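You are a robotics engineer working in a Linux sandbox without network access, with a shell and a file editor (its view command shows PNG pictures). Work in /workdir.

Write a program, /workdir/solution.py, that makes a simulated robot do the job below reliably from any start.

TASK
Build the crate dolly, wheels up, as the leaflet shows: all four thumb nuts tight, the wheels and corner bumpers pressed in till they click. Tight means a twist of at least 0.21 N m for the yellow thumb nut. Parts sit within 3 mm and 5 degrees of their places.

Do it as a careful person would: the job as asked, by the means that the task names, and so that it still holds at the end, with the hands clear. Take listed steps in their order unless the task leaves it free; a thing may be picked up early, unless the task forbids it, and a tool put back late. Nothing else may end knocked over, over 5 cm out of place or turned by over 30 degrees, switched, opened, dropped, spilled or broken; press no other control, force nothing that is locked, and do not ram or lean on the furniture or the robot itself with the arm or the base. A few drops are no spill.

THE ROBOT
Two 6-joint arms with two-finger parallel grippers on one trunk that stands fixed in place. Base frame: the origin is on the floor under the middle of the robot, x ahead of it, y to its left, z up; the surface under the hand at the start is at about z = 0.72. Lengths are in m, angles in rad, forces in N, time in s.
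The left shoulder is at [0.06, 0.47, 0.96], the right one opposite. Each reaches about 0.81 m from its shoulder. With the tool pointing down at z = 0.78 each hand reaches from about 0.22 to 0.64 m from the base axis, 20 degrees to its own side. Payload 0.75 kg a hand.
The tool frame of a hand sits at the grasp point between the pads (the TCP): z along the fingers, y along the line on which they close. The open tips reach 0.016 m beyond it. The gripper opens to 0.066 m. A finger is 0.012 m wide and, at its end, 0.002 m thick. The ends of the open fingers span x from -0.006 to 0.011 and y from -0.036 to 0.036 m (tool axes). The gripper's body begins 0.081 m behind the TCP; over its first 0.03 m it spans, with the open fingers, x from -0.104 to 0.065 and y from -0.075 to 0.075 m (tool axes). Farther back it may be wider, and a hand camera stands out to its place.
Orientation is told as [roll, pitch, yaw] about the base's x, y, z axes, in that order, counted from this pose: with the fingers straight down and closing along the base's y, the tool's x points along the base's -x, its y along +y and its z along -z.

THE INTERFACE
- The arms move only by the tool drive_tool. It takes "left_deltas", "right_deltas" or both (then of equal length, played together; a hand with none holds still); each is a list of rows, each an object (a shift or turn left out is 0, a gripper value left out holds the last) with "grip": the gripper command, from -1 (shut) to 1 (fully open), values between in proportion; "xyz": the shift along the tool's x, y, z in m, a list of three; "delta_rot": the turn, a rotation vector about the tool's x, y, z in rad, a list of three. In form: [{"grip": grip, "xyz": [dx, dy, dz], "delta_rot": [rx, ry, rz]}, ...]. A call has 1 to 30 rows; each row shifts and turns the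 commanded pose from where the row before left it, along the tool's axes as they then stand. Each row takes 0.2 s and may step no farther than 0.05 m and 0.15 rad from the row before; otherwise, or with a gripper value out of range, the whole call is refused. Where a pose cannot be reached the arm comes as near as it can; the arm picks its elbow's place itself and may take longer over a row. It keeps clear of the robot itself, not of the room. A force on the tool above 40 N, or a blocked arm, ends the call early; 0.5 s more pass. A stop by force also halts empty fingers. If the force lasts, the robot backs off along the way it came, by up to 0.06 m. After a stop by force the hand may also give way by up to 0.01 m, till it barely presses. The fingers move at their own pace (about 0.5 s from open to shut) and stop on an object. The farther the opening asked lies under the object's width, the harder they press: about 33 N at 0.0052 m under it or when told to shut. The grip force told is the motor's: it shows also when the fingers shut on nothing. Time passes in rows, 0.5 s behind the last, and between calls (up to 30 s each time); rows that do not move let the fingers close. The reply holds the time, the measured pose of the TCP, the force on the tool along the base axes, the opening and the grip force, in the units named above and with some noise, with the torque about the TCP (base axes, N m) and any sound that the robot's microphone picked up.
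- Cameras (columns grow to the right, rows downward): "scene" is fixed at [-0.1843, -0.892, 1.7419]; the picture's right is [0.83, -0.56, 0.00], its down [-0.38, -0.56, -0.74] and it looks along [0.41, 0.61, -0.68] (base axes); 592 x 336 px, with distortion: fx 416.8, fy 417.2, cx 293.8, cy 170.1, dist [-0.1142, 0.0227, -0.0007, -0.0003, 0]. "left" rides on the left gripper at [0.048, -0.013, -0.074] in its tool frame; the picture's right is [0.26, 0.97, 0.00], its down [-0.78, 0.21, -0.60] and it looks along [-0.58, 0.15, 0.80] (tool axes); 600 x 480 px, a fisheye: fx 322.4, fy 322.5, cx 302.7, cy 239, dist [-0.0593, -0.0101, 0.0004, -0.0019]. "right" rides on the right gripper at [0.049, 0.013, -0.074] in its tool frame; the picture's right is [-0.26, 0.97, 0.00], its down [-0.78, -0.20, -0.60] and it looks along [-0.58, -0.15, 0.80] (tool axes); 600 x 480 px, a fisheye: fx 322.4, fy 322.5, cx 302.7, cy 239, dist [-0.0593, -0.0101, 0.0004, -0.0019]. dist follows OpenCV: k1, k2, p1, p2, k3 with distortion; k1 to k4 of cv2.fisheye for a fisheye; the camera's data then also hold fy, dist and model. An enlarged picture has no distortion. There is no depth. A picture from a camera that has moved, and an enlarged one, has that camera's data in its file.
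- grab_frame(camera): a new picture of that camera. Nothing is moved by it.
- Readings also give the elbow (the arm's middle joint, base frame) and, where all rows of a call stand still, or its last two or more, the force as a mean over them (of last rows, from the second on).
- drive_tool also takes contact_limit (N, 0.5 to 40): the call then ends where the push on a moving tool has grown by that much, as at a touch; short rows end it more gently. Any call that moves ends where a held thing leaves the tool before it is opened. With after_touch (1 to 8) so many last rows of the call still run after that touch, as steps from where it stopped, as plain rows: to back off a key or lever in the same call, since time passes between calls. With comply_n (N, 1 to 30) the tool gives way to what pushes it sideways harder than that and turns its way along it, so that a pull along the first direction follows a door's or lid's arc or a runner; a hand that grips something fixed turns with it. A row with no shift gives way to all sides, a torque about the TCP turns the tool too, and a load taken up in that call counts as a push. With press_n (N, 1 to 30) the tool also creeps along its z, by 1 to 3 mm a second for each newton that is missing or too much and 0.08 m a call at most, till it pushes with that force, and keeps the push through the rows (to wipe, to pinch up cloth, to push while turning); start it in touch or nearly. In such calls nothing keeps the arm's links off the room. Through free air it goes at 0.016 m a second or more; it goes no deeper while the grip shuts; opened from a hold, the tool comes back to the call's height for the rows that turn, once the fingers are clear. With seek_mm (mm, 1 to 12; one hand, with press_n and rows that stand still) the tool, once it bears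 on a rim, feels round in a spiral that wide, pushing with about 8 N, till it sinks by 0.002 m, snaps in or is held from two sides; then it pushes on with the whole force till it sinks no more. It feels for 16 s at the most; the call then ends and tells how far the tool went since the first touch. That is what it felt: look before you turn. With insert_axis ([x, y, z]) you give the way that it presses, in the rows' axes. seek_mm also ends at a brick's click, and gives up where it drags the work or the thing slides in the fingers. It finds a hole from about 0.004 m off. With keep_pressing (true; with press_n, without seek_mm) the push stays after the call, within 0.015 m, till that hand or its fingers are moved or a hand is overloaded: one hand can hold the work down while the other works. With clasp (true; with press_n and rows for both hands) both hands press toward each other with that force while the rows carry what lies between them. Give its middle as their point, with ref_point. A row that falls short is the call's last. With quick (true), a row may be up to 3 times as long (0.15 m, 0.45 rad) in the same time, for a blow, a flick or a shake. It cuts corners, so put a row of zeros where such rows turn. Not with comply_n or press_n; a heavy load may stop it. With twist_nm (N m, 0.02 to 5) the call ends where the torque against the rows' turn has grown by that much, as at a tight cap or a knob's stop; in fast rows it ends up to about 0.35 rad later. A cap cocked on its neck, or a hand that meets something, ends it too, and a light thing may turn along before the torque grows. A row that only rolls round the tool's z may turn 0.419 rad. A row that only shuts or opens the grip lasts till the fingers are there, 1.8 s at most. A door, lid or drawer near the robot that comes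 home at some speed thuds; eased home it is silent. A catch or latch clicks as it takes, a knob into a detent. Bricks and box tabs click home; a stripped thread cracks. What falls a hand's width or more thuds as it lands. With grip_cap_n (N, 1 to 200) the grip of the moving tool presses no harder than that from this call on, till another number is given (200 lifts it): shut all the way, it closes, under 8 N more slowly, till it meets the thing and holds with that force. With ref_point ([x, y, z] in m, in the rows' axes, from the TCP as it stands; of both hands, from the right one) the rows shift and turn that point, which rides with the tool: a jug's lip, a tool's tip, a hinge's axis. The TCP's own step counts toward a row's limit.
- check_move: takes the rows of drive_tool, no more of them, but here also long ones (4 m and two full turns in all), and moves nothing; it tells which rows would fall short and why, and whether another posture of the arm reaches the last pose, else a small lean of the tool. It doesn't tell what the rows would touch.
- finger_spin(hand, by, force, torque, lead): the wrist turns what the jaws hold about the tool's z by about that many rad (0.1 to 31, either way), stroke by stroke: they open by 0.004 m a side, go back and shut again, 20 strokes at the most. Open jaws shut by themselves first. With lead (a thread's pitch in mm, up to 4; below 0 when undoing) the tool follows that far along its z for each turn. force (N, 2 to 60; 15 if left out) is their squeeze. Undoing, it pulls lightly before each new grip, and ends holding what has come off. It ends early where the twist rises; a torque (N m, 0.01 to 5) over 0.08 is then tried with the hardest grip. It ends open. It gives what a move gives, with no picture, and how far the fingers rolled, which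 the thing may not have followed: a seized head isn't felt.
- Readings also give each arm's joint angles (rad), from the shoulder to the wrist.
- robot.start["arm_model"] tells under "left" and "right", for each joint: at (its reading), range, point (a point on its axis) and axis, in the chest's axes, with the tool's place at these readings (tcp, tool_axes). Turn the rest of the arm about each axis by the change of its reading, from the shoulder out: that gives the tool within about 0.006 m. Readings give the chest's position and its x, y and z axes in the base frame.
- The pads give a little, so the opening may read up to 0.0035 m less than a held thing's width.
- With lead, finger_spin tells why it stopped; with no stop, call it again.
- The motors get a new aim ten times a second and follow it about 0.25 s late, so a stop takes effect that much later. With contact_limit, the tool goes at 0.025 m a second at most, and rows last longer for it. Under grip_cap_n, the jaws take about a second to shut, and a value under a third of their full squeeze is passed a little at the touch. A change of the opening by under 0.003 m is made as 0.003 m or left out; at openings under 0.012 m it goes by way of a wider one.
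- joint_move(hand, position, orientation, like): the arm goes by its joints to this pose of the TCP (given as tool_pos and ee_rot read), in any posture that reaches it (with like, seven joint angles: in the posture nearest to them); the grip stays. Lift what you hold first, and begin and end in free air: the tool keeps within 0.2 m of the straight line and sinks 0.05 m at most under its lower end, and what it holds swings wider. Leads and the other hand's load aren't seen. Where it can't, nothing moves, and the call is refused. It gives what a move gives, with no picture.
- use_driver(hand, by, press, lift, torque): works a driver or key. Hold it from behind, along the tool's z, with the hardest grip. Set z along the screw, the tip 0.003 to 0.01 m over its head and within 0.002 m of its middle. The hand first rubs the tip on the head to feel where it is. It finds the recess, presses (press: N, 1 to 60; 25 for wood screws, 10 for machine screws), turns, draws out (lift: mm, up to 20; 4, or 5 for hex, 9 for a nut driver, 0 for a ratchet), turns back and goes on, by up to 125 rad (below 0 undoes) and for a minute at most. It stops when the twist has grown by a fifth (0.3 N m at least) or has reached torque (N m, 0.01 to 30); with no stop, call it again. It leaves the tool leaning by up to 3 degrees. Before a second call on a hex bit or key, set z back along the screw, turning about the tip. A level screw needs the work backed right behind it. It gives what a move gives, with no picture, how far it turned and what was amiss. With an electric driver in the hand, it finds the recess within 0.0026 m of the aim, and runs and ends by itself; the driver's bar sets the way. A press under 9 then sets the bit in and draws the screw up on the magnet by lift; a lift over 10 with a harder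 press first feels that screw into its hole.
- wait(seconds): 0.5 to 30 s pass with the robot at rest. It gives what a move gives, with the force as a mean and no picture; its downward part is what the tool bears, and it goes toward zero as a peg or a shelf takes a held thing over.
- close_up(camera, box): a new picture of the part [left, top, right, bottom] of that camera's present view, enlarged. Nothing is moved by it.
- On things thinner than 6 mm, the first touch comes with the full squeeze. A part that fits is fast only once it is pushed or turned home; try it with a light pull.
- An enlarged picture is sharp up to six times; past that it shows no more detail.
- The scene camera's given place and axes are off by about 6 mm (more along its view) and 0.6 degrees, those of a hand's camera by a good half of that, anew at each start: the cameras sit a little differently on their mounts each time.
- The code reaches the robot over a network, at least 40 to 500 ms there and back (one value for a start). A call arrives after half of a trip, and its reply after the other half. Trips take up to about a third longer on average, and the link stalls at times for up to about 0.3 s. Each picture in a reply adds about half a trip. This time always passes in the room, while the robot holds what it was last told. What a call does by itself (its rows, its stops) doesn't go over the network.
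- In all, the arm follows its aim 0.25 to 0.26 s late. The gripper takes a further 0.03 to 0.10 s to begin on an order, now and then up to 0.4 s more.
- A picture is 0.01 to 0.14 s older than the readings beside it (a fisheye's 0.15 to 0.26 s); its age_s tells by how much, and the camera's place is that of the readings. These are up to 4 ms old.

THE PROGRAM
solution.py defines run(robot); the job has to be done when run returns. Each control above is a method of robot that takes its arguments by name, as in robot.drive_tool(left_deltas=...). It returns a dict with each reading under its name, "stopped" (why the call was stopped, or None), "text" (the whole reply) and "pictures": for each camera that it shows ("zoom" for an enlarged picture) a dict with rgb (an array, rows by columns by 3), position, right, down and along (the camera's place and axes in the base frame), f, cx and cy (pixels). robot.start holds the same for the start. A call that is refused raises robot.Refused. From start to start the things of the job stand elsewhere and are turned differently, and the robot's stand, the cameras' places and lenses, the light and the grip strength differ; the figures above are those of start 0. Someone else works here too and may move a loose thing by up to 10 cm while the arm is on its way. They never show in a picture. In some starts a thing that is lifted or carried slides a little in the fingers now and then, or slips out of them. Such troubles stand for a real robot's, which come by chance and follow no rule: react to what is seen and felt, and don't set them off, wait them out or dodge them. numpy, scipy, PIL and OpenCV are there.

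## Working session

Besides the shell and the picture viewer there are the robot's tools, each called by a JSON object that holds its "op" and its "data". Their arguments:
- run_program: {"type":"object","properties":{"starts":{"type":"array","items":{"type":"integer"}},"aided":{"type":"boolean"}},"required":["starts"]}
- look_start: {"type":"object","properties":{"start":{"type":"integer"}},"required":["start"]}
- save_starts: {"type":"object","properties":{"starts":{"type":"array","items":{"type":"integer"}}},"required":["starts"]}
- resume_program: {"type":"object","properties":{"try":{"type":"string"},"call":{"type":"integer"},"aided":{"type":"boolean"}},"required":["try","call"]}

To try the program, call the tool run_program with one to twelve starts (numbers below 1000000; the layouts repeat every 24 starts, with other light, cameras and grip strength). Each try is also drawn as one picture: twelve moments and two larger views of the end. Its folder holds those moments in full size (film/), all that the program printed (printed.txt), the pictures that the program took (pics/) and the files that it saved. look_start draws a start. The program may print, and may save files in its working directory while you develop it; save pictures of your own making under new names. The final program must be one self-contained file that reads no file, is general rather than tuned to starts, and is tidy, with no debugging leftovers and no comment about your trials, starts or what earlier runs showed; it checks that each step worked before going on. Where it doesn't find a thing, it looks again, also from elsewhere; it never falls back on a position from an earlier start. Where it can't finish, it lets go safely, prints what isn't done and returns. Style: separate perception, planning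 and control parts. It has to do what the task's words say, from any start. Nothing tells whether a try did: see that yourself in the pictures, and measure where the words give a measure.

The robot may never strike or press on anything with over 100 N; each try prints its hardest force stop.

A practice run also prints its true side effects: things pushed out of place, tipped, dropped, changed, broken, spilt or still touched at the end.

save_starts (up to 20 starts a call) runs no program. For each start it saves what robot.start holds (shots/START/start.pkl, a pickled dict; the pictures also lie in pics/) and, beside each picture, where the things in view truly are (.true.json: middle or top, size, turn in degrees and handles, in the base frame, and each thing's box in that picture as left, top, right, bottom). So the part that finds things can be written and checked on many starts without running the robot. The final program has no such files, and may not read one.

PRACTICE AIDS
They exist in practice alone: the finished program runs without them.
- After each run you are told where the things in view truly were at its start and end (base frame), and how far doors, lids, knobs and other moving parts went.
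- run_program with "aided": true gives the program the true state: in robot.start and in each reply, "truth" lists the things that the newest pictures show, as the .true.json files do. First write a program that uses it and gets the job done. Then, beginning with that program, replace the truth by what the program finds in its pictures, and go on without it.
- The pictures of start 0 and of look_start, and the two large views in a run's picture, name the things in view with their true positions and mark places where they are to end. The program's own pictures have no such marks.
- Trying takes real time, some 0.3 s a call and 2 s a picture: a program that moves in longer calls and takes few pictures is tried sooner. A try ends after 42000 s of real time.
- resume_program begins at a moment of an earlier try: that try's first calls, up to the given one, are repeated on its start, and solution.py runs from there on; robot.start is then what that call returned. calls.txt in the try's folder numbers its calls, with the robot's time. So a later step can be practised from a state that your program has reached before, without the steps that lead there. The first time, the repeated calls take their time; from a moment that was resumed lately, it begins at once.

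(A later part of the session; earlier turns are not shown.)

```bash
cd /workdir; cat src/p6_sight.py
```

```text
from p0_base import *
from p1b_kit import *
from p3_view import *
from p4b_world import *
from p5_hand import *
# ======================================================================
# Perception: finding the deck and the parts
# ======================================================================

TABLE_LOW, TABLE_HIGH = np.array([0.225, -0.74]), np.array([0.80, 0.68])
SCATTER = MAT_HALF + (0.075, 0.23)


def table_grid(cell, low=TABLE_LOW, high=TABLE_HIGH):
    xs, ys = np.meshgrid(np.arange(low[0], high[0], cell), np.arange(low[1], high[1], cell), indexing="ij")
    return np.stack([xs, ys, np.full_like(xs, MAT_TOP)], -1)


def rectangles(votes, grid, half, rim, yaws):
    """For each yaw: the best match and its pose, for a rectangle with votes for it inside and against it on its rim."""
    cell, reach = grid[1, 0, 0] - grid[0, 0, 0], math.hypot(*half) + 2 * rim
    around = table_grid(cell, (-reach, -reach), (reach + cell / 2,) * 2)
    for yaw in yaws:
        beyond = (np.abs(around @ about_z(yaw * DEG))[..., :2] - half).max(-1)
        pattern = np.where(beyond < 0, 1, np.where(beyond < rim, -1, 0)).astype(np.float32)
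        match = cv2.filter2D(np.float32(votes), -1, pattern / np.abs(pattern).sum(), borderType=cv2.BORDER_CONSTANT)
        yield match.max(), pose(grid.reshape(-1, 3)[match.argmax()], about_z(yaw * DEG))


def best_of(scored):
    return max(scored, key=lambda item: item[0], default=(0.0, None))


def find_deck(views):
    """The pose of the blue rectangle of the deck's size."""
    grid = table_grid(5 * MM, TABLE_LOW - 0.08) + DECK_THICKNESS * EZ
    votes, voters = np.zeros(grid.shape[:2]), np.zeros(grid.shape[:2])
    for view in views:
        pixels = view.project(grid)
        blue = view.sample(view.colour("blue"), pixels)
        seen = view.sees(grid.reshape(-1, 3)).reshape(blue.shape)
        seen &= (blue > 0.5) | (view.sample(view.tone, pixels).mean(2) > 4.2)
        votes += seen * (2 * blue - 1)
        voters += seen
    return best_of(rectangles(votes / np.maximum(voters, 1), grid, DECK_HALF, 0.035, range(-45, 46, 3)))[1]


def resting(kind, tilts, turns, period=2 * math.pi, axis=EY):
    """Poses of a part that lies on the plane z = 0 with its middle over the origin."""
    points = SHAPES[kind].edges[:, :3]
    middle = (points.min(0) + points.max(0)) / 2
    poses = []
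    for tilt in tilts:
        for yaw in np.arange(turns) * period / turns:
            axes = about_z(yaw) @ turn(axis * tilt * DEG)
            poses.append(pose(np.r_[-(axes @ middle)[:2], -(points @ axes[2]).min()], axes))
    return poses


class Looks:
    """How to find one kind of part: its colour, the size and height of that patch, and the ways it may lie."""

    def __init__(self, colour, size, height, least, shown, reach=0.0, level=(), leaning=(), fallen=()):
        self.colour, self.size, self.height, self.least, self.shown = colour, size, height, least, shown
        self.level, self.leaning, self.fallen = level, leaning, fallen
        self.shifts = table_grid(3.6 * MM, (-reach, -reach), (reach + MM,) * 2).reshape(-1, 3) * (1, 1, 0)


LOOKS = {
    "brace": Looks("light", 0.02, 0.010, 0.9, 0.45),
    "fork": Looks("brass", 0.018, 0.012, 0.25, 0.38, 0.036, resting("fork", [0], 36),
                  fallen=resting("fork", [25, -25, 65, -65, 90, -90], 24)
                  + resting("fork", [-32, -15, 15, 147], 24, axis=EX)),
    "nut": Looks("yellow", 0.013, 0.014, 0.3, 0.45, 0.011, resting("nut", [0], 1), resting("nut", [36], 12),
                 resting("nut", [90], 10)),
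    "wheel": Looks("red", 0.015, 0.027, 0.1, 0.45, 0.018,
                   resting("wheel", [0], 1) + resting("wheel", [90], 12, math.pi), resting("wheel", [30], 10)),
    "bumper": Looks("dark", 0.016, 0.013, 0.7, 0.6, 0.011, resting("bumper", [0], 1), resting("bumper", [15], 8),
                    resting("bumper", [90], 10)),
}
FACES = {"nut": ((NUT_HEIGHT, 6 * MM), np.arange(6.2, 11.5, 0.4) * MM),
         "bumper": ((BUMPER_HEIGHT, 0.0), np.arange(4, 10, 0.4) * MM)}
HINTED = {"brace": 0.2, "bumper": 0.42}
SWINGS = {"brace": 0.08 * np.arange(1, 5), "fork": 0.2 * np.arange(1, 5)}


def is_overturned(view, kind, frame):
    """Whether a level nut or bumper shows its other face than this pose has it; only the underside bears a ring."""
    if kind not in FACES or abs(frame[2, 2]) < 0.9 or distance(frame[:3, 3], view.eye) > 0.24:
        return False
    (top, underside), radii = FACES[kind]
    upright = frame[2, 2] > 0
    points = carry(frame, [circle(radius, top if upright else underside, 32) for radius in radii])
    tone = view.sample(view.tone, view.project(points)).mean(2)
    tone = (tone + np.roll(tone, 1, axis=1) + np.roll(tone, -1, axis=1)) / 3
    steps = np.abs(tone[4:] - tone[:-4]).max(0)[view.sees(points[-1])]
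    return len(steps) > 12 and (np.median(steps) > 0.08) == upright


def dark_holes(view, frame, slides=np.zeros(1)):
    """For a brace that is slid so far along its length: how much darker than their rims its four holes are."""
    middles = (slides[:, None] + (-PIN, -STUD, STUD, PIN)).reshape(-1, 1, 1) * EY + BRACE_THICKNESS * EZ
    inner, outer = (view.sample(view.tone, view.project(carry(frame, middles + circle(radius, 0, 8)))).mean(2)
                    for radius in (2 * MM, 7.5 * MM))
    return (np.clip(outer.min(1) - inner.mean(1), 0, 0.6) * view.sees(carry(frame, middles[:, 0]))).reshape(-1, 4)


def slide_to_holes(view, frame):
    """How far along its length a brace at this pose has to slide for its holes to lie on dark spots."""
    slides = np.arange(-70, 71) * MM
    return slides[np.argmax(dark_holes(view, frame, slides).sum(1) - 0.25 * ramp(np.abs(slides), 0, 10 * MM))]


def spreads(along, up, lean, yaw):
    return np.array([along * MM, along * MM, up * MM, lean, lean, yaw])


class Sight:
    """Takes pictures with the hands and keeps the belief and the world up to date with them."""

    PLAIN, SHOWN, FAINT, GONE = 0.43, 0.36, 0.29, 0.2
    RANGE, FOCUS = 0.36, 0.06

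    def __init__(self, rig, world):
        self.rig, self.belief, self.world = rig, rig.belief, world
        self.calibrated = set()
        for side, hand in rig.hands.items():
            view = View(rig.robot.start["pictures"][side])
            hand.given_mount = hand.mount = inverse(read_pose(rig.robot.start, side)) @ view.frame

    def take(self, hand, picture=None):
        view = View(picture or self.rig.robot.grab_frame(camera=hand.side)["pictures"][hand.side])
        hand.note(view.frame @ inverse(hand.given_mount))
        self.place(hand, view)
        return view

    def place(self, hand, view):
        tool = hand.tool
        view.frame, view.hand = tool @ hand.mount, hand
        view.blockers = [*finger_bodies(tool, hand.width + 0.5 * MM, 2.5 * MM), TRUNK]

    def calibrate(self, view):
        """Find how the camera sits on its mount from where it shows the fingers."""
        hand = view.hand
        view.frame, view.blockers = hand.mount, []
        fit = fit_bodies(view, finger_bodies(np.eye(4), hand.width, -0.3 * MM), hand.mount[:3, 3],
                         spreads(3, 3, 0.004, 0.004))
        note("calibrate", hand.side, fit.support, fit.twist * 1000)  #D
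        if fit.support > self.SHOWN:
            hand.mount = inverse(fit.motion) @ hand.mount
            self.calibrated.add(hand.side)
        self.place(hand, view)

    def fit_carrier(self, view, name, doubt):
        seated = [part for part in self.world.parts if part.seat] if name == "deck" else []
        bodies = [self.world.body(name), *(self.world.body(part, weight=0.4) for part in seated)]
        pivot = view.hand.tool[:3, 3]
        spread = np.linalg.cholesky(self.belief.spread(view.hand.side, name, pivot, doubt))
        return fit_bodies(view, bodies, pivot, spread, self.world.bodies(2.5 * MM, without=(name, *seated)))

    def anchor(self, view, name, doubt=3):
        """Fit the mat or the deck, and learn from it where it and the hand are."""
        hand, fit = view.hand, self.fit_carrier(view, name, doubt)
        if fit.count < 40 or fit.support < self.SHOWN:
            note("  anchor", name, "FAILED", fit.support, fit.count) if fit.count >= 40 else None  #D
            return False
        used = self.belief.learn(hand.side, name, fit)  #D
        #R self.belief.learn(hand.side, name, fit)
        note("  anchor", name, fit.support, fit.count, fit.twist * 1000, "doubt %d" % used if used else "")  #D
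        self.place(hand, view)
        return True

    def look(self, hand):
        view = self.take(hand)
        if hand.side not in self.calibrated and not hand.load:
            self.calibrate(view)
        view.shows_deck, view.shows_mat = self.anchor(view, "deck"), self.anchor(view, "mat")
        return view

    def look_at_deck(self, hand):
        """A look that must find the deck, even if it has been pushed a little."""
        view = self.look(hand)
        if not view.shows_deck:
            self.belief.loosen("deck", spreads(4, 1, 0.01, 0.03))
            if not self.anchor(view, "deck", doubt=8):
                self.world.deck_found = False
                raise Trouble("the deck is not where it was")
        return view

    def regain_deck(self, view, guess):
        """Fit the deck from a rough guess; if it does not show plainly there, the belief stays as it was."""
        frame, covariance = self.world.deck, self.belief.covariance.copy()
        self.belief.place("deck", guess, spreads(14, 2.5, 0.02, 0.1))
        for _ in range(2):
            fit = self.fit_carrier(view, "deck", 0)
            self.belief.place("deck", fit.motion @ self.world.deck, spreads(5, 2, 0.015, 0.03))
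        note("  regain", fit.support, fit.count, twist_between(frame, self.world.deck) * 1000)  #D
        if fit.support > self.PLAIN and fit.count > 300:
            return self.anchor(view, "deck")
        self.belief.frames["deck"], self.belief.covariance = frame, covariance
        return False

    def refit(self, view, part, spread, frame=None):
        """The part's pose near the given or the known one, and the share of its outline that bears it out."""
        frame = self.world.frame(part) if frame is None else frame
        fit = fit_bodies(view, [Body(part.shape, frame)], carry(frame, MIDDLES[part.kind]), spread,
                         self.world.bodies(without=(part,)))
        note("  refit", part.kind, fit.support, fit.count, fit.twist * 1000)  #D
        show(view, part.kind, [Body(part.shape, fit.motion @ frame)], self.world.bodies(without=(part,)))  #D
        return fit.motion @ frame, fit.support * (fit.count > 15)

    def on_level_ground(self, kind, frame):
        points = carry(frame, PART_POINTS[kind])
        return np.ptp(self.world.ground(points)) < 1 * MM and not self.world.over_deck(points).any()

    def levelled(self, kind, frame):
        """The pose, put right if the part lies almost level on level ground."""
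        for way in (EZ, -EZ, unit(frame[:3, 2] * (1, 1, 0)))[:3 if kind == "wheel" else 2]:
            if angle_between(frame[:3, 2], way) < 0.1:
                lean = turn_vector(turn_onto(frame[:3, 2], way))
                frame = twisted(frame, np.r_[0, 0, 0, lean], carry(frame, MIDDLES[kind]))
                gap = carry(frame, SHAPES[kind].edges[:, :3])[:, 2].min() - self.world.ground(frame[:3, 3])
                return shifted(frame, -gap * EZ) if abs(gap) < 5 * MM else frame
        return frame

    def right_way_up(self, view, kind, frame, support, others):
        """The pose that was fitted, or that of the part turned over if the view shows it so."""
        if support < self.PLAIN or not is_overturned(view, kind, frame):
            return frame
        note("  OVERTURNED", kind, frame[:3, 3] * 1000, frame[2, 2])  #D
        frame = self.levelled(kind, frame @ pose((0, 0, FACES[kind][0][0]), DOWN))
        return self.rated(view, kind, frame, others, spreads(4, 2, 0.03, 0.03))[1]

    def refit_level(self, view, part, within):
        frame = self.world.frame(part)
        frame = self.levelled(part.kind, frame) if part.carrier == "mat" else frame
        return self.refit(view, part, spreads(within, 0.4 * within + 0.5, 0.01, 0.015 * within), frame)

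    def refit_brace(self, view, part, within):
        """Its long edges fit even if it has slid along them or leans a little, so its holes are looked for too."""
        frame, support = self.refit_level(view, part, within)
        slide = slide_to_holes(view, frame)
        if abs(slide) < 5 * MM and not part.tumbled:
            return frame, support
        spread = np.kron(np.eye(2), frame[:3, :3]) * (2 * MM, 4 * MM, 2 * MM, 0.02, 0.08, 0.02)
        return self.refit(view, part, spread, frame @ pose(slide * EY))

    def locate(self, view, part, within):
        """Refit a loose part that the hand is to take; False if it is not there."""
        frame = self.world.frame(part)
        if part.kind == "brace":
            frame, support = self.refit_brace(view, part, within)
        elif self.on_level_ground(part.kind, frame):
            frame, support = self.refit_level(view, part, within)
        else:
            frame, support = self.refit(view, part, spreads(within, 0.5 * within + 0.5, 0.03 * within, 0.015 * within))
        if part.tumbled:
            frame = self.right_way_up(view, part.kind, frame, support, self.world.bodies(without=(part,)))
        if support > self.FAINT:
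            self.world.put(part, frame)
        return support > self.FAINT

    def locate_load(self, view, within):
        """Refit the part in the hand, which can only have slid or swung between the pads; False if it does not show.

        A nut's size tells its distance too poorly to correct that by a little.
        """
        part, tool = view.hand.load, view.hand.tool
        part.jaws = view.hand.width

        def fitted(within, swing=0.0, fixed_depth=False):
            frame = twisted(self.world.frame(part), np.r_[0, 0, 0, swing * tool[:3, 1]], carry(tool, PADS))
            middle, spread = carry(frame, MIDDLES[part.kind]), np.zeros((6, 6))
            ray = unit(middle - view.eye)
            spread[:3, :3] = tool[:3, :3] * np.array([within, 0.6, within]) * MM
            spread[3:, 3:] = tool[:3, :3] * np.array([0.015, 0.025 * within, 0.012])
            spread[:3, 3:] = np.cross(spread[3:, 3:].T, middle - tool[:3, 3]).T
            spread[:3] -= 0.87 * fixed_depth * np.outer(ray, ray @ spread[:3])
            frame, support = self.refit(view, part, spread, frame)
            return support - 0.08 * (swing != 0), frame

        support, frame = fitted(within, fixed_depth=part.kind == "nut" and within < 3)
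        if support < self.PLAIN:
            swings = SWINGS.get(part.kind, 0.25 * np.arange(1, 6))
            support, frame = best_of([(support + 0.02, frame), fitted(3 * within),
                                      *(fitted(3, swing) for swing in (*swings, *-swings))])
        if support > self.FAINT:
            self.world.put(part, frame, view.hand.side)
        return support > self.FAINT

    def share_seen(self, view, kind, frame, others):
        """How much of a part at this pose nothing hides."""
        return view.sees(carry(frame, SHAPES[kind].outline(carry(inverse(frame), view.eye))[0][::5]), others).mean()

    def from_above(self, view, kind, others=()):
        """A grid over the table, the cells that are seen, and how far each stands out in this kind's colour."""
        looks, cell = LOOKS[kind], 4 * MM
        middle = np.clip(view.eye[:2], TABLE_LOW, TABLE_HIGH)
        grid = table_grid(cell, np.maximum(TABLE_LOW - 0.04, middle - 0.36), np.minimum(TABLE_HIGH, middle + 0.36))
        grid[..., 2] = self.world.ground(grid) + looks.height
        seen = view.sees(grid.reshape(-1, 3), others).reshape(grid.shape[:2]).astype(np.float32)
        colour = view.sample(view.colour(looks.colour), view.project(grid))
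        inner, outer = (cv2.GaussianBlur(colour * seen, (0, 0), size) / (cv2.GaussianBlur(seen, (0, 0), size) + 1e-3)
                        for size in (0.5 * looks.size / cell, 1.8 * looks.size / cell))
        return grid, seen, (inner - outer) * seen

    def patches(self, view, kind):
        """Places on the table that stand out in the colour of this kind of part."""
        grid, _, contrast = self.from_above(view, kind)
        peaks = (contrast > LOOKS[kind].least) & (contrast >= cv2.dilate(contrast, np.ones((9, 9), np.uint8)))
        peaks &= self.in_scatter(grid)
        return grid[peaks][np.argsort(-contrast[peaks])]

    def in_scatter(self, points):
        """Whether a part may have got to these points; further out stand the table's other things."""
        x, y, _ = np.moveaxis(carry(inverse(self.world.mat), points), -1, 0)
        return (x < SCATTER[0]) & (np.abs(y) < SCATTER[1]) & (points[..., 0] > TABLE_LOW[0])

    def bars(self, view):
        """The poses of bars of a brace's size that are light, or that hide the blue of the deck."""
        grid, seen, contrast = self.from_above(view, "brace", self.world.bodies(5 * MM, without=("deck",)))
        hides_deck = (0.6 - view.sample(view.colour("blue"), view.project(grid))) * seen * self.world.over_deck(grid)
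        for votes, count in ((np.clip(contrast, -0.5, 0.5), 3), (hides_deck, 1)):
            for _ in range(count):
                bars = sorted(rectangles(votes, grid, BRACE_HALF, 0.012, range(0, 180, 3)), key=lambda bar: -bar[0])
                yield from (shifted(frame, -4 * MM * EZ) for _, frame in bars[:2])
                votes = votes * (np.abs(carry(inverse(bars[0][1]), grid)[..., 0]) > BRACE_HALF[0])

    def find_brace(self, view):
        """The score and the pose of the bar that is most like a brace; only its holes make that sure."""
        def fitted(frame):
            spread = np.kron(np.eye(2), frame[:3, :3]) * (6 * MM, 20 * MM, 6 * MM, 0.05, 0.2, 0.03)
            return self.rated(view, "brace", frame, self.world.bodies(), spread)

        fits = [fitted(frame) for frame in self.bars(view)]
        slides = [(frame, slide_to_holes(view, frame)) for _, frame in fits]
        fits += [fitted(frame @ pose(slide * EY)) for frame, slide in slides if abs(slide) > 5 * MM]
        return best_of((score * (0.3, 0.7, 1, 1, 1)[(dark_holes(view, frame) > 0.08).sum()], frame)
                       for score, frame in fits)

    def rated(self, view, kind, frame, others, spread, search=True):
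        """The score and the pose of the best fit near this pose."""
        fit = fit_bodies(view, [Body(SHAPES[kind], frame)], carry(frame, MIDDLES[kind]), spread, others, search)
        return fit.support * min(1, 1.3 * self.share_seen(view, kind, fit.motion @ frame, others)), fit.motion @ frame

    def best_pose(self, view, kind, ground, rests, others):
        """The best fit of a part that lies near this point in one of these ways."""
        shifts, trials = LOOKS[kind].shifts, []
        for rest in rests:
            frame = shifted(rest, ground)
            outline = Outline(view, [Body(SHAPES[kind], frame)], spacing=5.0)
            if len(outline) > 10:
                outline.thin_out(70, np.random.default_rng(0))
                moves = view.project(outline.points[:, None] + shifts) - outline.pixels[:, None]
                scores = outline.scores(moves.astype(np.float32), 4)
                trials.append((scores.max(), shifted(frame, shifts[scores.argmax()])))
        frames = [frame for _, frame in sorted(trials, key=lambda trial: -trial[0])[:3]]
        tight, wide = spreads(3.2, 1.5, 0.03, 0.1), spreads(3.2, 4, 0.12, 0.1)
        return best_of(self.rated(view, kind, frame, others, tight if self.on_level_ground(kind, frame) else wide,
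                                  search=False) for frame in frames)

    def identify(self, view, kind, point, without, thorough):
        """The score and the pose of a part of this kind near the point: on the ground, or on top of something."""
        looks, world = LOOKS[kind], self.world
        others = [body for body in world.bodies(without=without) if distance(body.frame[:2, 3], point[:2]) < 0.3]
        at_edge = world.over_mat(point, 0.03) and not world.over_mat(point, -0.03)
        ways = [(looks.level, 0.0), (looks.leaning, 0.03), (looks.fallen, 0.07)][:3 if thorough else 1 + at_edge]
        best = (0.0, None)
        for lift in (0, 10, 26)[:3 if thorough and world.over_deck(point) else 1]:
            ground = point + (view.eye - point) * lift * MM / (view.eye - point)[2] - looks.height * EZ
            for rests, handicap in ways:
                if best[0] < looks.shown + 0.25 and (handicap == 0 or best[0] > 0.1):
                    score, frame = self.best_pose(view, kind, ground, rests, others)
                    best = best_of([best, (score - handicap - 0.002 * lift, frame)])
        score, frame = best
        return score, self.right_way_up(view, kind, frame, score, others) if kind in world.dropped else frame

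    def recheck(self, view, part):
        """Refit a loose part that should be in plain view, and forget it if it is not there."""
        frame = self.world.frame(part)
        if distance(frame[:3, 3], view.eye) > 0.8 * self.RANGE or not (view.shows_deck or view.shows_mat):
            return
        share = self.share_seen(view, part.kind, frame, self.world.bodies(without=(part,)))
        if share > 0.75:
            frame, support = self.refit(view, part, spreads(4, 1.5, 0.02, 0.04))
            if support < self.GONE:
                note("FORGET", part.kind, frame[:3, 3] * 1000)  #D
                self.world.forget(part)
            elif support * share > 0.85 * part.score:
                self.world.put(part, frame)
                part.score = max(part.score, support * share)

    def admit(self, kind, score, frame):
        """Add a part that was found, unless a surer one is in that place, or the hand has twice found none there."""
        def clashes(other):
            return (world.is_at(other, kind, frame) or world.body(other).distance(carry(frame, CORES[kind])).min() < 0
                    or Body(part.shape, frame).distance(carry(world.frame(other), CORES[other.kind])).min() < 0)

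        world = self.world
        part = next((old for old in world.absent if old not in world.parts and world.is_at(old, kind, frame)),
                    Part(kind, "mat", frame))
        if part.absences >= 2:
            return
        part.score = score
        world.put(part, frame)
        part.tumbled = kind in world.dropped
        seats = [seat for seat in world.seats
                 if part.carrier == "deck" and seat.kind == kind and not seat.part and seat.holds(part.local)]
        rivals = [other for other in (world.loose() if seats else world.parts) if not other.held and clashes(other)]
        if any(other.seat or other.score - LOOKS[other.kind].shown > score - LOOKS[kind].shown for other in rivals):
            return
        world.parts = [other for other in world.parts if other not in rivals] + [part]
        note("ADMIT", kind, score, frame[:3, 3] * 1000, "tilt %.0f" % (angle_between(frame[:3, 2], EZ) / DEG), [seat.name for seat in seats])  #D
        for seat in seats:
            world.seat(part, seat, max(0, seat.misfit(part.local)[1]) * (kind == "nut"))

    def scan_seats(self, view, kind):
        """Admit the parts that sit unknown on their seats."""
        for seat in self.world.seats:
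            frame = self.world.deck @ seat.local
            if seat.kind == kind and not seat.part and distance(frame[:3, 3], view.eye) < 0.8 * self.RANGE:
                score, frame = best_of(self.rated(view, kind, shifted(frame, rise * EZ), self.world.bodies(),
                                                  spreads(1, 2, 0.015, 0.015)) for rise in {0.0, UNFASTENED[kind]})
                if score > LOOKS[kind].shown:
                    self.admit(kind, score, frame)

    def sightings(self, view, kind, focus):
        """The places, the scores and the poses of what may be loose parts of this kind that are not surely known."""
        world = self.world
        if kind == "brace":
            score, frame = self.find_brace(view)
            yield frame[:3, 3], score, frame
            return
        for point in self.patches(view, kind):
            unsure = [part for part in world.loose() if part.score < LOOKS[part.kind].shown + 0.12]
            known = [world.body(part, 5 * MM if focus is None or part.kind == kind else -1 * MM)
                     for part in world.parts if part not in unsure]
            if kind == "bumper":
                known.append(Body(SHAPES["fixtures"], world.mat, 8 * MM))
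            if distance(point, view.eye) < self.RANGE and view.sees(point[None], known)[0]:
                thorough = focus is not None and (kind != "fork" or distance(point[:2], focus[:2]) < self.FOCUS)
                yield (point, *self.identify(view, kind, point, unsure, thorough))

    def is_on_table(self, kind, frame):
        lowest = carry(inverse(self.world.mat) @ frame, PART_POINTS[kind])[:, 2].min()
        return self.in_scatter(frame[:3, 3] - 0.01 * EX) and lowest > -MAT_THICKNESS - 7 * MM

    def scan(self, view, kinds=KINDS[1:], focus=None):
        """Bring the list of parts up to date with a view; gives the places that are worth a closer look.

        With a focus, the point that is looked at, the parts may lie in any way and on their seats.
        """
        doubtful = []
        for part in self.world.loose():
            self.recheck(view, part)
        for kind in filter(self.world.wants, kinds):
            if focus is not None:
                self.scan_seats(view, kind)
            for point, score, frame in self.sightings(view, kind, focus):
                if score > LOOKS[kind].shown and self.world.wants(kind) and self.is_on_table(kind, frame):
                    self.admit(kind, score, frame)
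                elif score >= HINTED.get(kind, -1):
                    doubtful.append(point)
        return doubtful

    def place_deck_and_mat(self, pictures):
        """A first guess from the start's pictures; the braces are first looked for on the mat's blocks."""
        views = [self.take(hand, pictures[side]) for side, hand in self.rig.hands.items()]
        deck = find_deck([*views, View(pictures["scene"])])
        self.belief.place("deck", deck, spreads(15, 0.3, 0.001, 0.04))
        self.belief.place("mat", deck @ inverse(DECK_HOME), spreads(3, 0.3, 0.0005, 0.005))
        self.belief.tie("mat", "deck", (1, 1, 0, 0, 0, 1))
        for side in (1, -1):
            self.world.parts.append(Part("brace", "mat", pose((BLOCK_X, side * BRACE_HOME, BLOCK_HEIGHT)), 0.6))
```

```bash
cd /workdir; cat src/p5_hand.py; cat tmp/t_fake.py; cat tmp/t_plan.py; cat tmp/t_stuck.py; cat build.py
```

```text
from p0_base import *
from p2_kin import *
from p1b_kit import *
from p4_belief import *
# ======================================================================
# Control: the arms
# ======================================================================

SIDES = ("left", "right")


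class Trouble(Exception):
    """A step did not go as it should."""


class Stopped(Trouble):
    """The robot ended a move by itself."""


def read_pose(reply, side):
    axes = Rotation.from_euler("xyz", reply[side + "_ee_rot"]).as_matrix() @ DOWN
    return pose(reply[side + "_tool_pos"], axes)


class Hand:
    """One arm. Poses are true ones; the commands lead them by the joints' sag and friction."""

    SAG = np.array([[0, -2.5, 0, 0, 1.5, 0], [0, -28, -9, 0, 0, 0]]) * 1e-3
    BAND = np.array([[2, 1.5, 5.5, 2, 2, 1.5], [0, 16.5, 0, 0, 0, 0]]) * 1e-3
    REVERSAL = 1.2e-3
    STIFFNESS = np.array([43, 265, 227, 10.4, 37, 10.4]) * 1.5

    def __init__(self, rig, side):
        self.rig, self.side = rig, side
        self.chain = rig.belief.chains[side]
        self.command = read_pose(rig.robot.start, side)
        self.way = np.zeros(6)
        self.trim = np.zeros((2, 6))
        self.mount = self.given_mount = None
        self.load, self.held_width, self.parked = None, 0.0, False
        self.read(rig.robot.start)
        self.goal = self.q

    def read(self, reply):
        self.note(read_pose(reply, self.side))
        self.joints = reply[self.side + "_joint angles"]
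        self.width = reply[self.side + "_width"]
        self.squeeze = reply[self.side + "_finger_force"]
        self.force = np.array(reply[self.side + "_contact_force"])
        self.torque = np.array(reply[self.side + "_torque"])

    def note(self, reading):
        self.q = self.chain.solve(reading)
        self.rig.belief.follow(self.side, self.q)

    @property
    def tool(self):
        return self.rig.belief.true_tool(self.side, self.q)

    @property
    def other(self):
        return next(hand for hand in self.rig.hands.values() if hand is not self)

    def reading_for(self, tool):
        return self.rig.belief.reading_for(self.side, tool)

    def lead(self, q):
        loads = self.chain.loads(q)
        sag, band = self.SAG[0] + self.SAG[1] * loads, self.BAND[0] + self.BAND[1] * np.abs(loads)
        share = (self.way + 1) / 2
        return sag + band * self.way + (1 - share) * self.trim[0] + share * self.trim[1]

    def aim(self, q):
        """The command that brings the joints from their last goal to these readings."""
        self.way = np.clip(self.way + (q - self.goal) / self.REVERSAL, -1, 1)
        self.goal = q
        return self.chain.forward(q + self.lead(q))

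    def aims(self, tools, force=(0, 0, 0), point=(0, 0, 0)):
        """The commands for these poses, with the joints wound up to press with this force at a point of the tool."""
        commands = []
        for tool in tools:
            q = self.reading_for(tool)
            torques = self.chain.jacobian(q).T @ np.r_[force, np.cross(tool[:3, :3] @ point, force)]
            commands.append(self.aim(q + torques / self.STIFFNESS))
        return commands

    def relaxed(self):
        """The command under which the joints rest where they are, in the middle of their friction."""
        self.goal, self.way = self.q, np.zeros(6)
        return self.aim(self.q)

    def learn_lag(self):
        """After a move through free air: lead further where a joint fell short, and start from here."""
        short = np.clip(self.goal - self.q, -0.02, 0.02)
        share = (self.way + 1) / 2
        self.trim += short * (0.15 + 0.35 * np.array([1 - share, share]))
        self.trim = np.clip(self.trim, -0.035, 0.035)
        self.goal = self.q

    def restart(self):
        """Tell the robot to stay as it is: after a stop or a shortfall it has changed its command."""
        command = self.relaxed()
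        angles = Rotation.from_matrix(command[:3, :3] @ DOWN).as_euler("xyz")
        try:
            self.rig.read(self.rig.robot.joint_move(hand=self.side, position=command[:3, 3].tolist(),
                                                    orientation=angles.tolist(), like=list(self.joints)))
        except self.rig.robot.Refused:
            note("RESTART REFUSED")  #D
            command = self.chain.forward(self.q)
        self.command, self.goal = command, self.q

    def follow(self, tools, still=1, free=True, force=(0, 0, 0), point=(0, 0, 0), quick=False):
        self.rig.drive({self: self.aims(tools, force, point)}, still, quick=quick)
        if free:
            self.learn_lag()

    def seek(self, way):
        """Let the robot feel for the hole that the load has missed."""
        try:
            self.rig.send({self: [{}] * 3}, press_n=8, seek_mm=3, insert_axis=(way @ self.tool[:3, :3]).tolist())
        except Stopped:
            self.check_load()
        else:
            self.restart()

    def holds_load(self):
        return self.squeeze > 8 and self.width > self.held_width - 4 * MM

    def check_load(self):
        if not self.holds_load():
            raise Trouble(f"the {self.load.kind} has left the hand")

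    def move(self, tool, step=0.02, turn_step=0.1, **options):
        start = self.rig.belief.true_tool(self.side, self.goal)
        self.follow(line(start, tool, step, turn_step), **options)

    def miss(self, tool, point=(0, 0, 0)):
        """The twist from where the tool is to this pose, taken at a point that rides with the tool."""
        return twist_between(self.tool @ pose(point), tool @ pose(point))

    def settle(self, tool, within=0.7 * MM, turn_within=0.012, tries=5, point=(0, 0, 0), weights=(1, 1, 1)):
        """Correct the pose in free air till it is near enough."""
        far_off = 0
        for attempt in range(tries + 1):
            miss = self.miss(tool, point)
            if np.linalg.norm(miss[:3] * weights) < within and np.linalg.norm(miss[3:]) < turn_within:
                return
            far_off = (far_off + 1) * (np.linalg.norm(miss[:3]) > 5 * MM + within)
            if far_off == 5 or far_off >= 3 and self.force @ unit(miss[:3]) < -7:
                self.trim *= 0
                raise Trouble("something is in the way of the hand")
            if attempt < tries:
                self.follow([tool])

    def grip(self, width):
        if width == 0 or abs(width - self.width) > 2 * MM:
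            self.rig.drive({self: []}, 0, width)

    def release(self, width):
        """Stop pushing and twisting, then open the jaws."""
        self.rig.drive({self: [self.relaxed()]}, 1, width)


class Rig:
    """The robot with both arms."""

    ROWS = 30

    def __init__(self, robot):
        self.robot = robot
        chest = np.array(robot.start["chest position"])
        self.belief = Belief({side: Chain(chest + robot.start["arm_model"][side]["point"][1]) for side in SIDES})
        self.hands = {side: Hand(self, side) for side in SIDES}
        self.clicked = False

    def read(self, reply):
        for hand in self.hands.values():
            hand.read(reply)
        self.clicked |= any(sound in str(reply.get("heard")) for sound in ("snap", "click"))

    def heard_click(self):
        """Whether there was a click since this was last asked."""
        clicked, self.clicked = self.clicked, False
        return clicked

    def send(self, rows, **options):
        try:
            reply = self.robot.drive_tool(**{hand.side + "_deltas": steps for hand, steps in rows.items()}, **options)
        except self.robot.Refused as refusal:
            for hand in rows:
                hand.restart()
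            raise Trouble(f"the move was refused: {refusal}")
        self.read(reply)
        if reply["stopped"] or "out of reach" in reply["text"]:
            note("STOP", [line for line in reply["text"].split("\n") if "out of reach" in line or line.startswith("stopped")])  #D
            fell_short = max(np.abs(hand.goal - hand.q).max() for hand in rows) > 0.08
            for hand in rows:
                hand.restart()
            if reply["stopped"] or fell_short:
                raise Stopped(reply["stopped"] or "the arm cannot go there")

    def drive(self, commands, still=1, width=None, quick=False):
        """Take the hands through lists of commanded poses of equal length, rest, and then set the jaws."""
        rows = {hand: [] for hand in commands}
        for targets in zip(*commands.values()):
            count = max(len(line(hand.command, target, 0.045, 0.44 if quick else 0.14))
                        for hand, target in zip(commands, targets))
            for hand, target in zip(commands, targets):
                start = hand.command
                for k in range(count):
                    after = blend(start, target, (k + 1) / count)
                    step = inverse(hand.command) @ after
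                    rows[hand].append({"xyz": step[:3, 3].tolist(), "delta_rot": turn_vector(step).tolist()})
                    hand.command = after
        last = [{}] * still + ([] if width is None else [{"grip": float(min(2 * width / FULL_WIDTH - 1, 1))}])
        rows = {hand: steps + last for hand, steps in rows.items()}
        for first in range(0, len(next(iter(rows.values()))), self.ROWS):
            self.send({hand: steps[first:first + self.ROWS] for hand, steps in rows.items()}, quick=quick)
"""smoke test of the control code with an ideal arm and no pictures"""
import sys; sys.path.insert(0,'/workdir/src')
import t_plan, devlog
from t_plan import *
from p10_job import *
import p10_job
class Refused(Exception): pass
class Robot:
    Refused=Refused
    def __init__(s,start):
        s.start=start; s.cmd={k:read_pose(start,k) for k in SIDES}; s.w={k:.066 for k in SIDES}; s._n=0; s._time=0; s.heard=None; s.spun={}; s.tw=0
    def reply(s):
        r=dict(s.start,stopped=None,text='',heard=s.heard,time=s._time); s.heard=None; s._n+=1
        for k in SIDES:
            h=s.job.rig.hands[k]; T=h.chain.forward(h.chain.solve(s.cmd[k])-h.lead(h.goal)) if s.moved.get(k) else h.chain.forward(h.q)
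            r[k+'_tool_pos']=T[:3,3]; r[k+'_ee_rot']=Rotation.from_matrix(T[:3,:3]@DOWN).as_euler('xyz'); r[k+'_width']=s.w[k]; r[k+'_finger_force']=33.
            r[k+'_torque']=-s.tw*T[:3,2]; r[k+'_contact_force']=[0,0,0]
        return r
    def joint_move(s,hand,position,orientation,like):
        s.cmd[hand]=pose(position,Rotation.from_euler('xyz',orientation).as_matrix()@DOWN); s.moved={hand:1}; return s.reply()
    def drive_tool(s,quick=False,**kw):
        s.moved={}; st=s.step
        for k in SIDES:
            rows=kw.get(k+'_deltas')
            if not rows: continue
            assert 1<=len(rows)<=30; s.moved[k]=1
            for row in rows:
                x,r=np.array(row.get('xyz',[0,0,0.])),np.array(row.get('delta_rot',[0,0,0.]))
                assert np.linalg.norm(x)<=.05 and np.linalg.norm(r)<=(.45 if quick else .15),row
                s.cmd[k]=s.cmd[k]@pose(x,turn(r))
                if isinstance(st,Fasten) and st.seat.kind=='nut' and s.w[k]<.03 and k==st.hand.side:
                    s.spun[st.seat]=s.spun.get(st.seat,0)+r[2]; s.tw=max(0,s.spun[st.seat]-37.7)*.75
                if 'grip' in row:
                    assert -1<=row['grip']<=1; s.w[k]=(row['grip']+1)/2*.066; s.tw=0
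                    if row['grip']==-1: s.w[k]=st.grip.width-.001 if isinstance(st,Carry) else .011 if isinstance(st,Shift) or k!=st.hand.side else .0285 if st.seat.kind=='nut' else 0
        s._time+=.2*len(rows or kw.get('left_deltas'))+.8
        if sys._getframe(4).f_locals.get('force',0).__class__ is int and sys._getframe(4).f_locals.get('force',0)>20: s.heard='snap'
        return s.reply()
def go(lay):
    rig,w=setup(lay); R=Robot(rig.robot.start); job=Job(R); R.job=job; R.step=None
    job.rig.belief.frames.update(rig.belief.frames); job.world.parts=w.parts
    for n in('mat','deck'): job.rig.belief.loosen(n,spreads(1,1,.001,.001))
    S=job.sight; S.look=S.look_at_deck=lambda hand:(setattr(R,'_n',R._n+1),setattr(R,'_time',R._time+.5)); S.locate=lambda v,p,w:(w==3 and job.world.put(p,job.world.carrier_frame(R.step.spot.carrier)@R.step.spot.local),True)[1]; S.locate_load=lambda *a:True
    def refit(view,part,spread,frame=None):
        if part.kind=='nut': frame=job.world.deck@shifted(part.seat.local,max(0,7.5-R.spun.get(part.seat,0)/6.283*1.25)*MM*EZ)
        return frame,.6
    S.refit=refit; job.find_missing=lambda:False
    old=job.skill_for
    def sf(step): R.step=step; return old(step)
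    job.skill_for=sf; p10_job.checkpoint=lambda j:None
    devlog.S.f=open('fake.txt','w'); devlog.S.robot=R
    for h in job.rig.hands.values(): h.restart()
    job.build(); job.finish(); print(lay,'calls',R._n,'time %.0f'%R._time,'troubles',job.troubles)
for a in sys.argv[1:]: go(int(a))
import sys; sys.path.insert(0,'/workdir/src')
import pickle,time,types
from p6_sight import *
from p8_plan import *
OFF={0:(0,0),2:(0,0),9:(0,0),11:(0,0),17:(0,0),1:(0,-.05),4:(0,.05),20:(0,.05),13:(0,-.1),3:(.05,.05),7:(.05,.05),12:(.05,.05),15:(.05,.05),16:(.05,.05),21:(.05,0),23:(.05,0),8:(.05,-.05),22:(.05,-.05),6:(.05,-.1),5:(.1,.05),14:(.1,.05),18:(.1,.1),19:(.1,-.05),10:(.1,-.1)}
def setup(lay,off=None):
    rig=Rig(types.SimpleNamespace(start=pickle.load(open('/workdir/shots/0/start.pkl','rb')))); w=World(rig.belief); Sight(rig,w); o=OFF[lay] if off is None else off
    M=pose((.441+o[0],-.03+o[1],.726)); rig.belief.frames['mat']=M; rig.belief.frames['deck']=M@DECK_HOME
    _,parts=pickle.load(open(f'/workdir/tmp/layout{lay}.pkl','rb'))
    for y in (-.172,.172): w.parts.append(Part('brace','mat',pose((BLOCK_X,y,BLOCK_HEIGHT)),.8))
    for k,F in parts:
        if k=='brace' or (k!='wheel' and F[2,2]<.7) or F[0,3]+.441+OFF[lay][0]<.243: continue
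        w.parts.append(Part(k,'mat',F,.8))
    return rig,w
def lean(T): return math.degrees(math.acos(-T[2,2]))
def sim(lay,off=None):
    rig,w=setup(lay,off); P=Planner(rig.hands,w); out=[]; t=time.time(); at={s:tool_pose(0,0,(.3,.5*g,.95)) for s,g in (('left',1),('right',-1))}
    out.append(str([len(w.loose(k)) for k in KINDS])); rises=[]
    def go(h,T):
        r=route(h,at[h.side],T,Relief(w)); at[h.side]=T
        if r is None: out.append('NOROUTE')
        elif h.load: rises.append(max(x[2,3] for x in r))
    for n in range(70):
        stages=w.stages()
        if not stages: break
        if not w.loose(stages[0][0].kind) and not any(s.part for s in stages[0]):
            out.append('MISSING '+stages[0][0].kind)
            for s in stages[0]: s.done=True
            continue
        st=P.next_step(stages)
        if st is None:
            out.append('STUCK '+stages[0][0].kind+str([s.name for s in stages[0]])+str([(p.local[:3,3]*1000).round() for p in w.loose(stages[0][0].kind)]))
            for s in stages[0]: s.done=True
        elif isinstance(st,Shift): rig.belief.frames['deck']=w.mat@resting_deck(st.station); out.append("<<%d,%d p%d>>"%(*np.round(np.array(st.station)*1000),st.pitch))
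        elif isinstance(st,Fasten): st.seat.done=True; out.append('f%s%s'%(st.hand.side[0],round(lean(w.deck@st.tool)) if st.tool is not None else 'P%s'%st.peg_pitch))
        else:
            h,p=st.hand,st.part; T=w.frame(p)@PICK_TURNS[p.kind][st.turn]@st.grip.tool; a=lean(T); go(h,shifted(T,HOVER*EZ))
            F=w.deck@st.seat.local if st.seat else w.carrier_frame(st.spot.carrier)@st.spot.local
            p.carrier=h.side; p.local=inverse(st.grip.tool); h.load=p; h.width=st.grip.width
            c=grip_costs(h,p.kind,F,Relief(w))[GRIPS[p.kind].index(st.grip)]; T=F@SYMMETRIES[p.kind][c.argmin()]@st.grip.tool; go(h,shifted(T,HOVER*EZ)); h.load=None
            if st.seat:
                w.put(p,F,'deck'); p.seat=st.seat; st.seat.part=p; st.seat.done=p.kind in('brace','fork'); d=''.join(x[0] for x in st.seat.name.split())
            else: w.put(p,F,st.spot.carrier); p.regrips+=1; d='@%s%d,%d'%(st.spot.carrier[0],*np.round(st.spot.local[:2,3]*1000))
            out.append('%s%s:%s%d/%d%s'%(h.side[0].upper(),p.kind[:2],d,round(a),round(lean(T)),'!%.0f'%st.cost if st.cost>6 else ''))
    print(lay,OFF[lay] if off is None else off,'%.0fs n%d top%.0f'%(time.time()-t,n,max(rises)*1000),' '.join(out),flush=True)
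if __name__=='__main__':
    for a in sys.argv[1:]:
        a=a.split(':'); sim(int(a[0]),OFF[int(a[1])] if len(a)>1 else None)
import sys,pickle,glob; sys.path.insert(0,'/workdir/src')
from p10_job import *
np.set_printoptions(precision=0,suppress=True,linewidth=200)
def last(run,n=None):
    f=sorted(glob.glob(f'/workdir/runs/{run}/s*.pkl'))[-1] if n is None else f'/workdir/runs/{run}/s{n:04d}.pkl'
    from off import upgrade; return upgrade(pickle.load(open(f,'rb')))
if __name__=='__main__':
  for a in sys.argv[1:]:
    a=a.split(':'); job=last(a[0],int(a[1]) if len(a)>1 else None); w=job.world; P=job.planner
    print(a,'mat',w.mat[:2,3]*1000,'station',np.array(P.station)*1000,'target',P.target,'open',[(s.kind,s.name,bool(s.part)) for s in w.stages()[0]])
    print('  ',' '.join('%s%s%s%s'%(p.kind[:2],p.carrier[0],(p.local[:3,3]*1000).round().astype(int).tolist(),'r%d'%p.regrips if p.regrips else '') for p in w.loose()).replace(', ',','))
    st=P.next_step(w.stages()); print('   ->',describe(st))
"""build.py dev|final : put src/p*.py together into solution.py"""
import re,sys
ORDER='p0_base p1_shape p2_kin p1b_kit p3_view p4_belief p4b_world p6_sight p7_room p8_plan p5_hand p9_work p10_job'.split()
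dev=sys.argv[1]=='dev'
out=[]
for name in ORDER:
    lines=[]
    for line in open('/workdir/src/%s.py'%name).read().split('\n'):
        if re.match(r'from (p\d\w*|devlog|collections|contextlib|functools) import',line): continue
        if line.endswith('#D') and not dev: continue
        if line.lstrip().startswith('#R '):
            if dev: continue
            line=line.replace('#R ','')
        lines.append(line)
    out.append('\n'.join(lines).strip('\n'))
text='\n\n\n'.join(out)+'\n'
text=text.replace('import math\n','import math\nfrom collections import Counter, namedtuple\nfrom contextlib import contextmanager, suppress\nfrom functools import cache\n',1)
text=re.sub(r'\n{4,}','\n\n\n',text)
if dev:
    text=text.replace('\ndef run(robot):','\ndef run_job(robot):')+open('/workdir/src/devtail.py').read()
open(sys.argv[2] if len(sys.argv)>2 else '/workdir/solution.py','w').write(text)
print(len(text.split('\n')),'lines')
```

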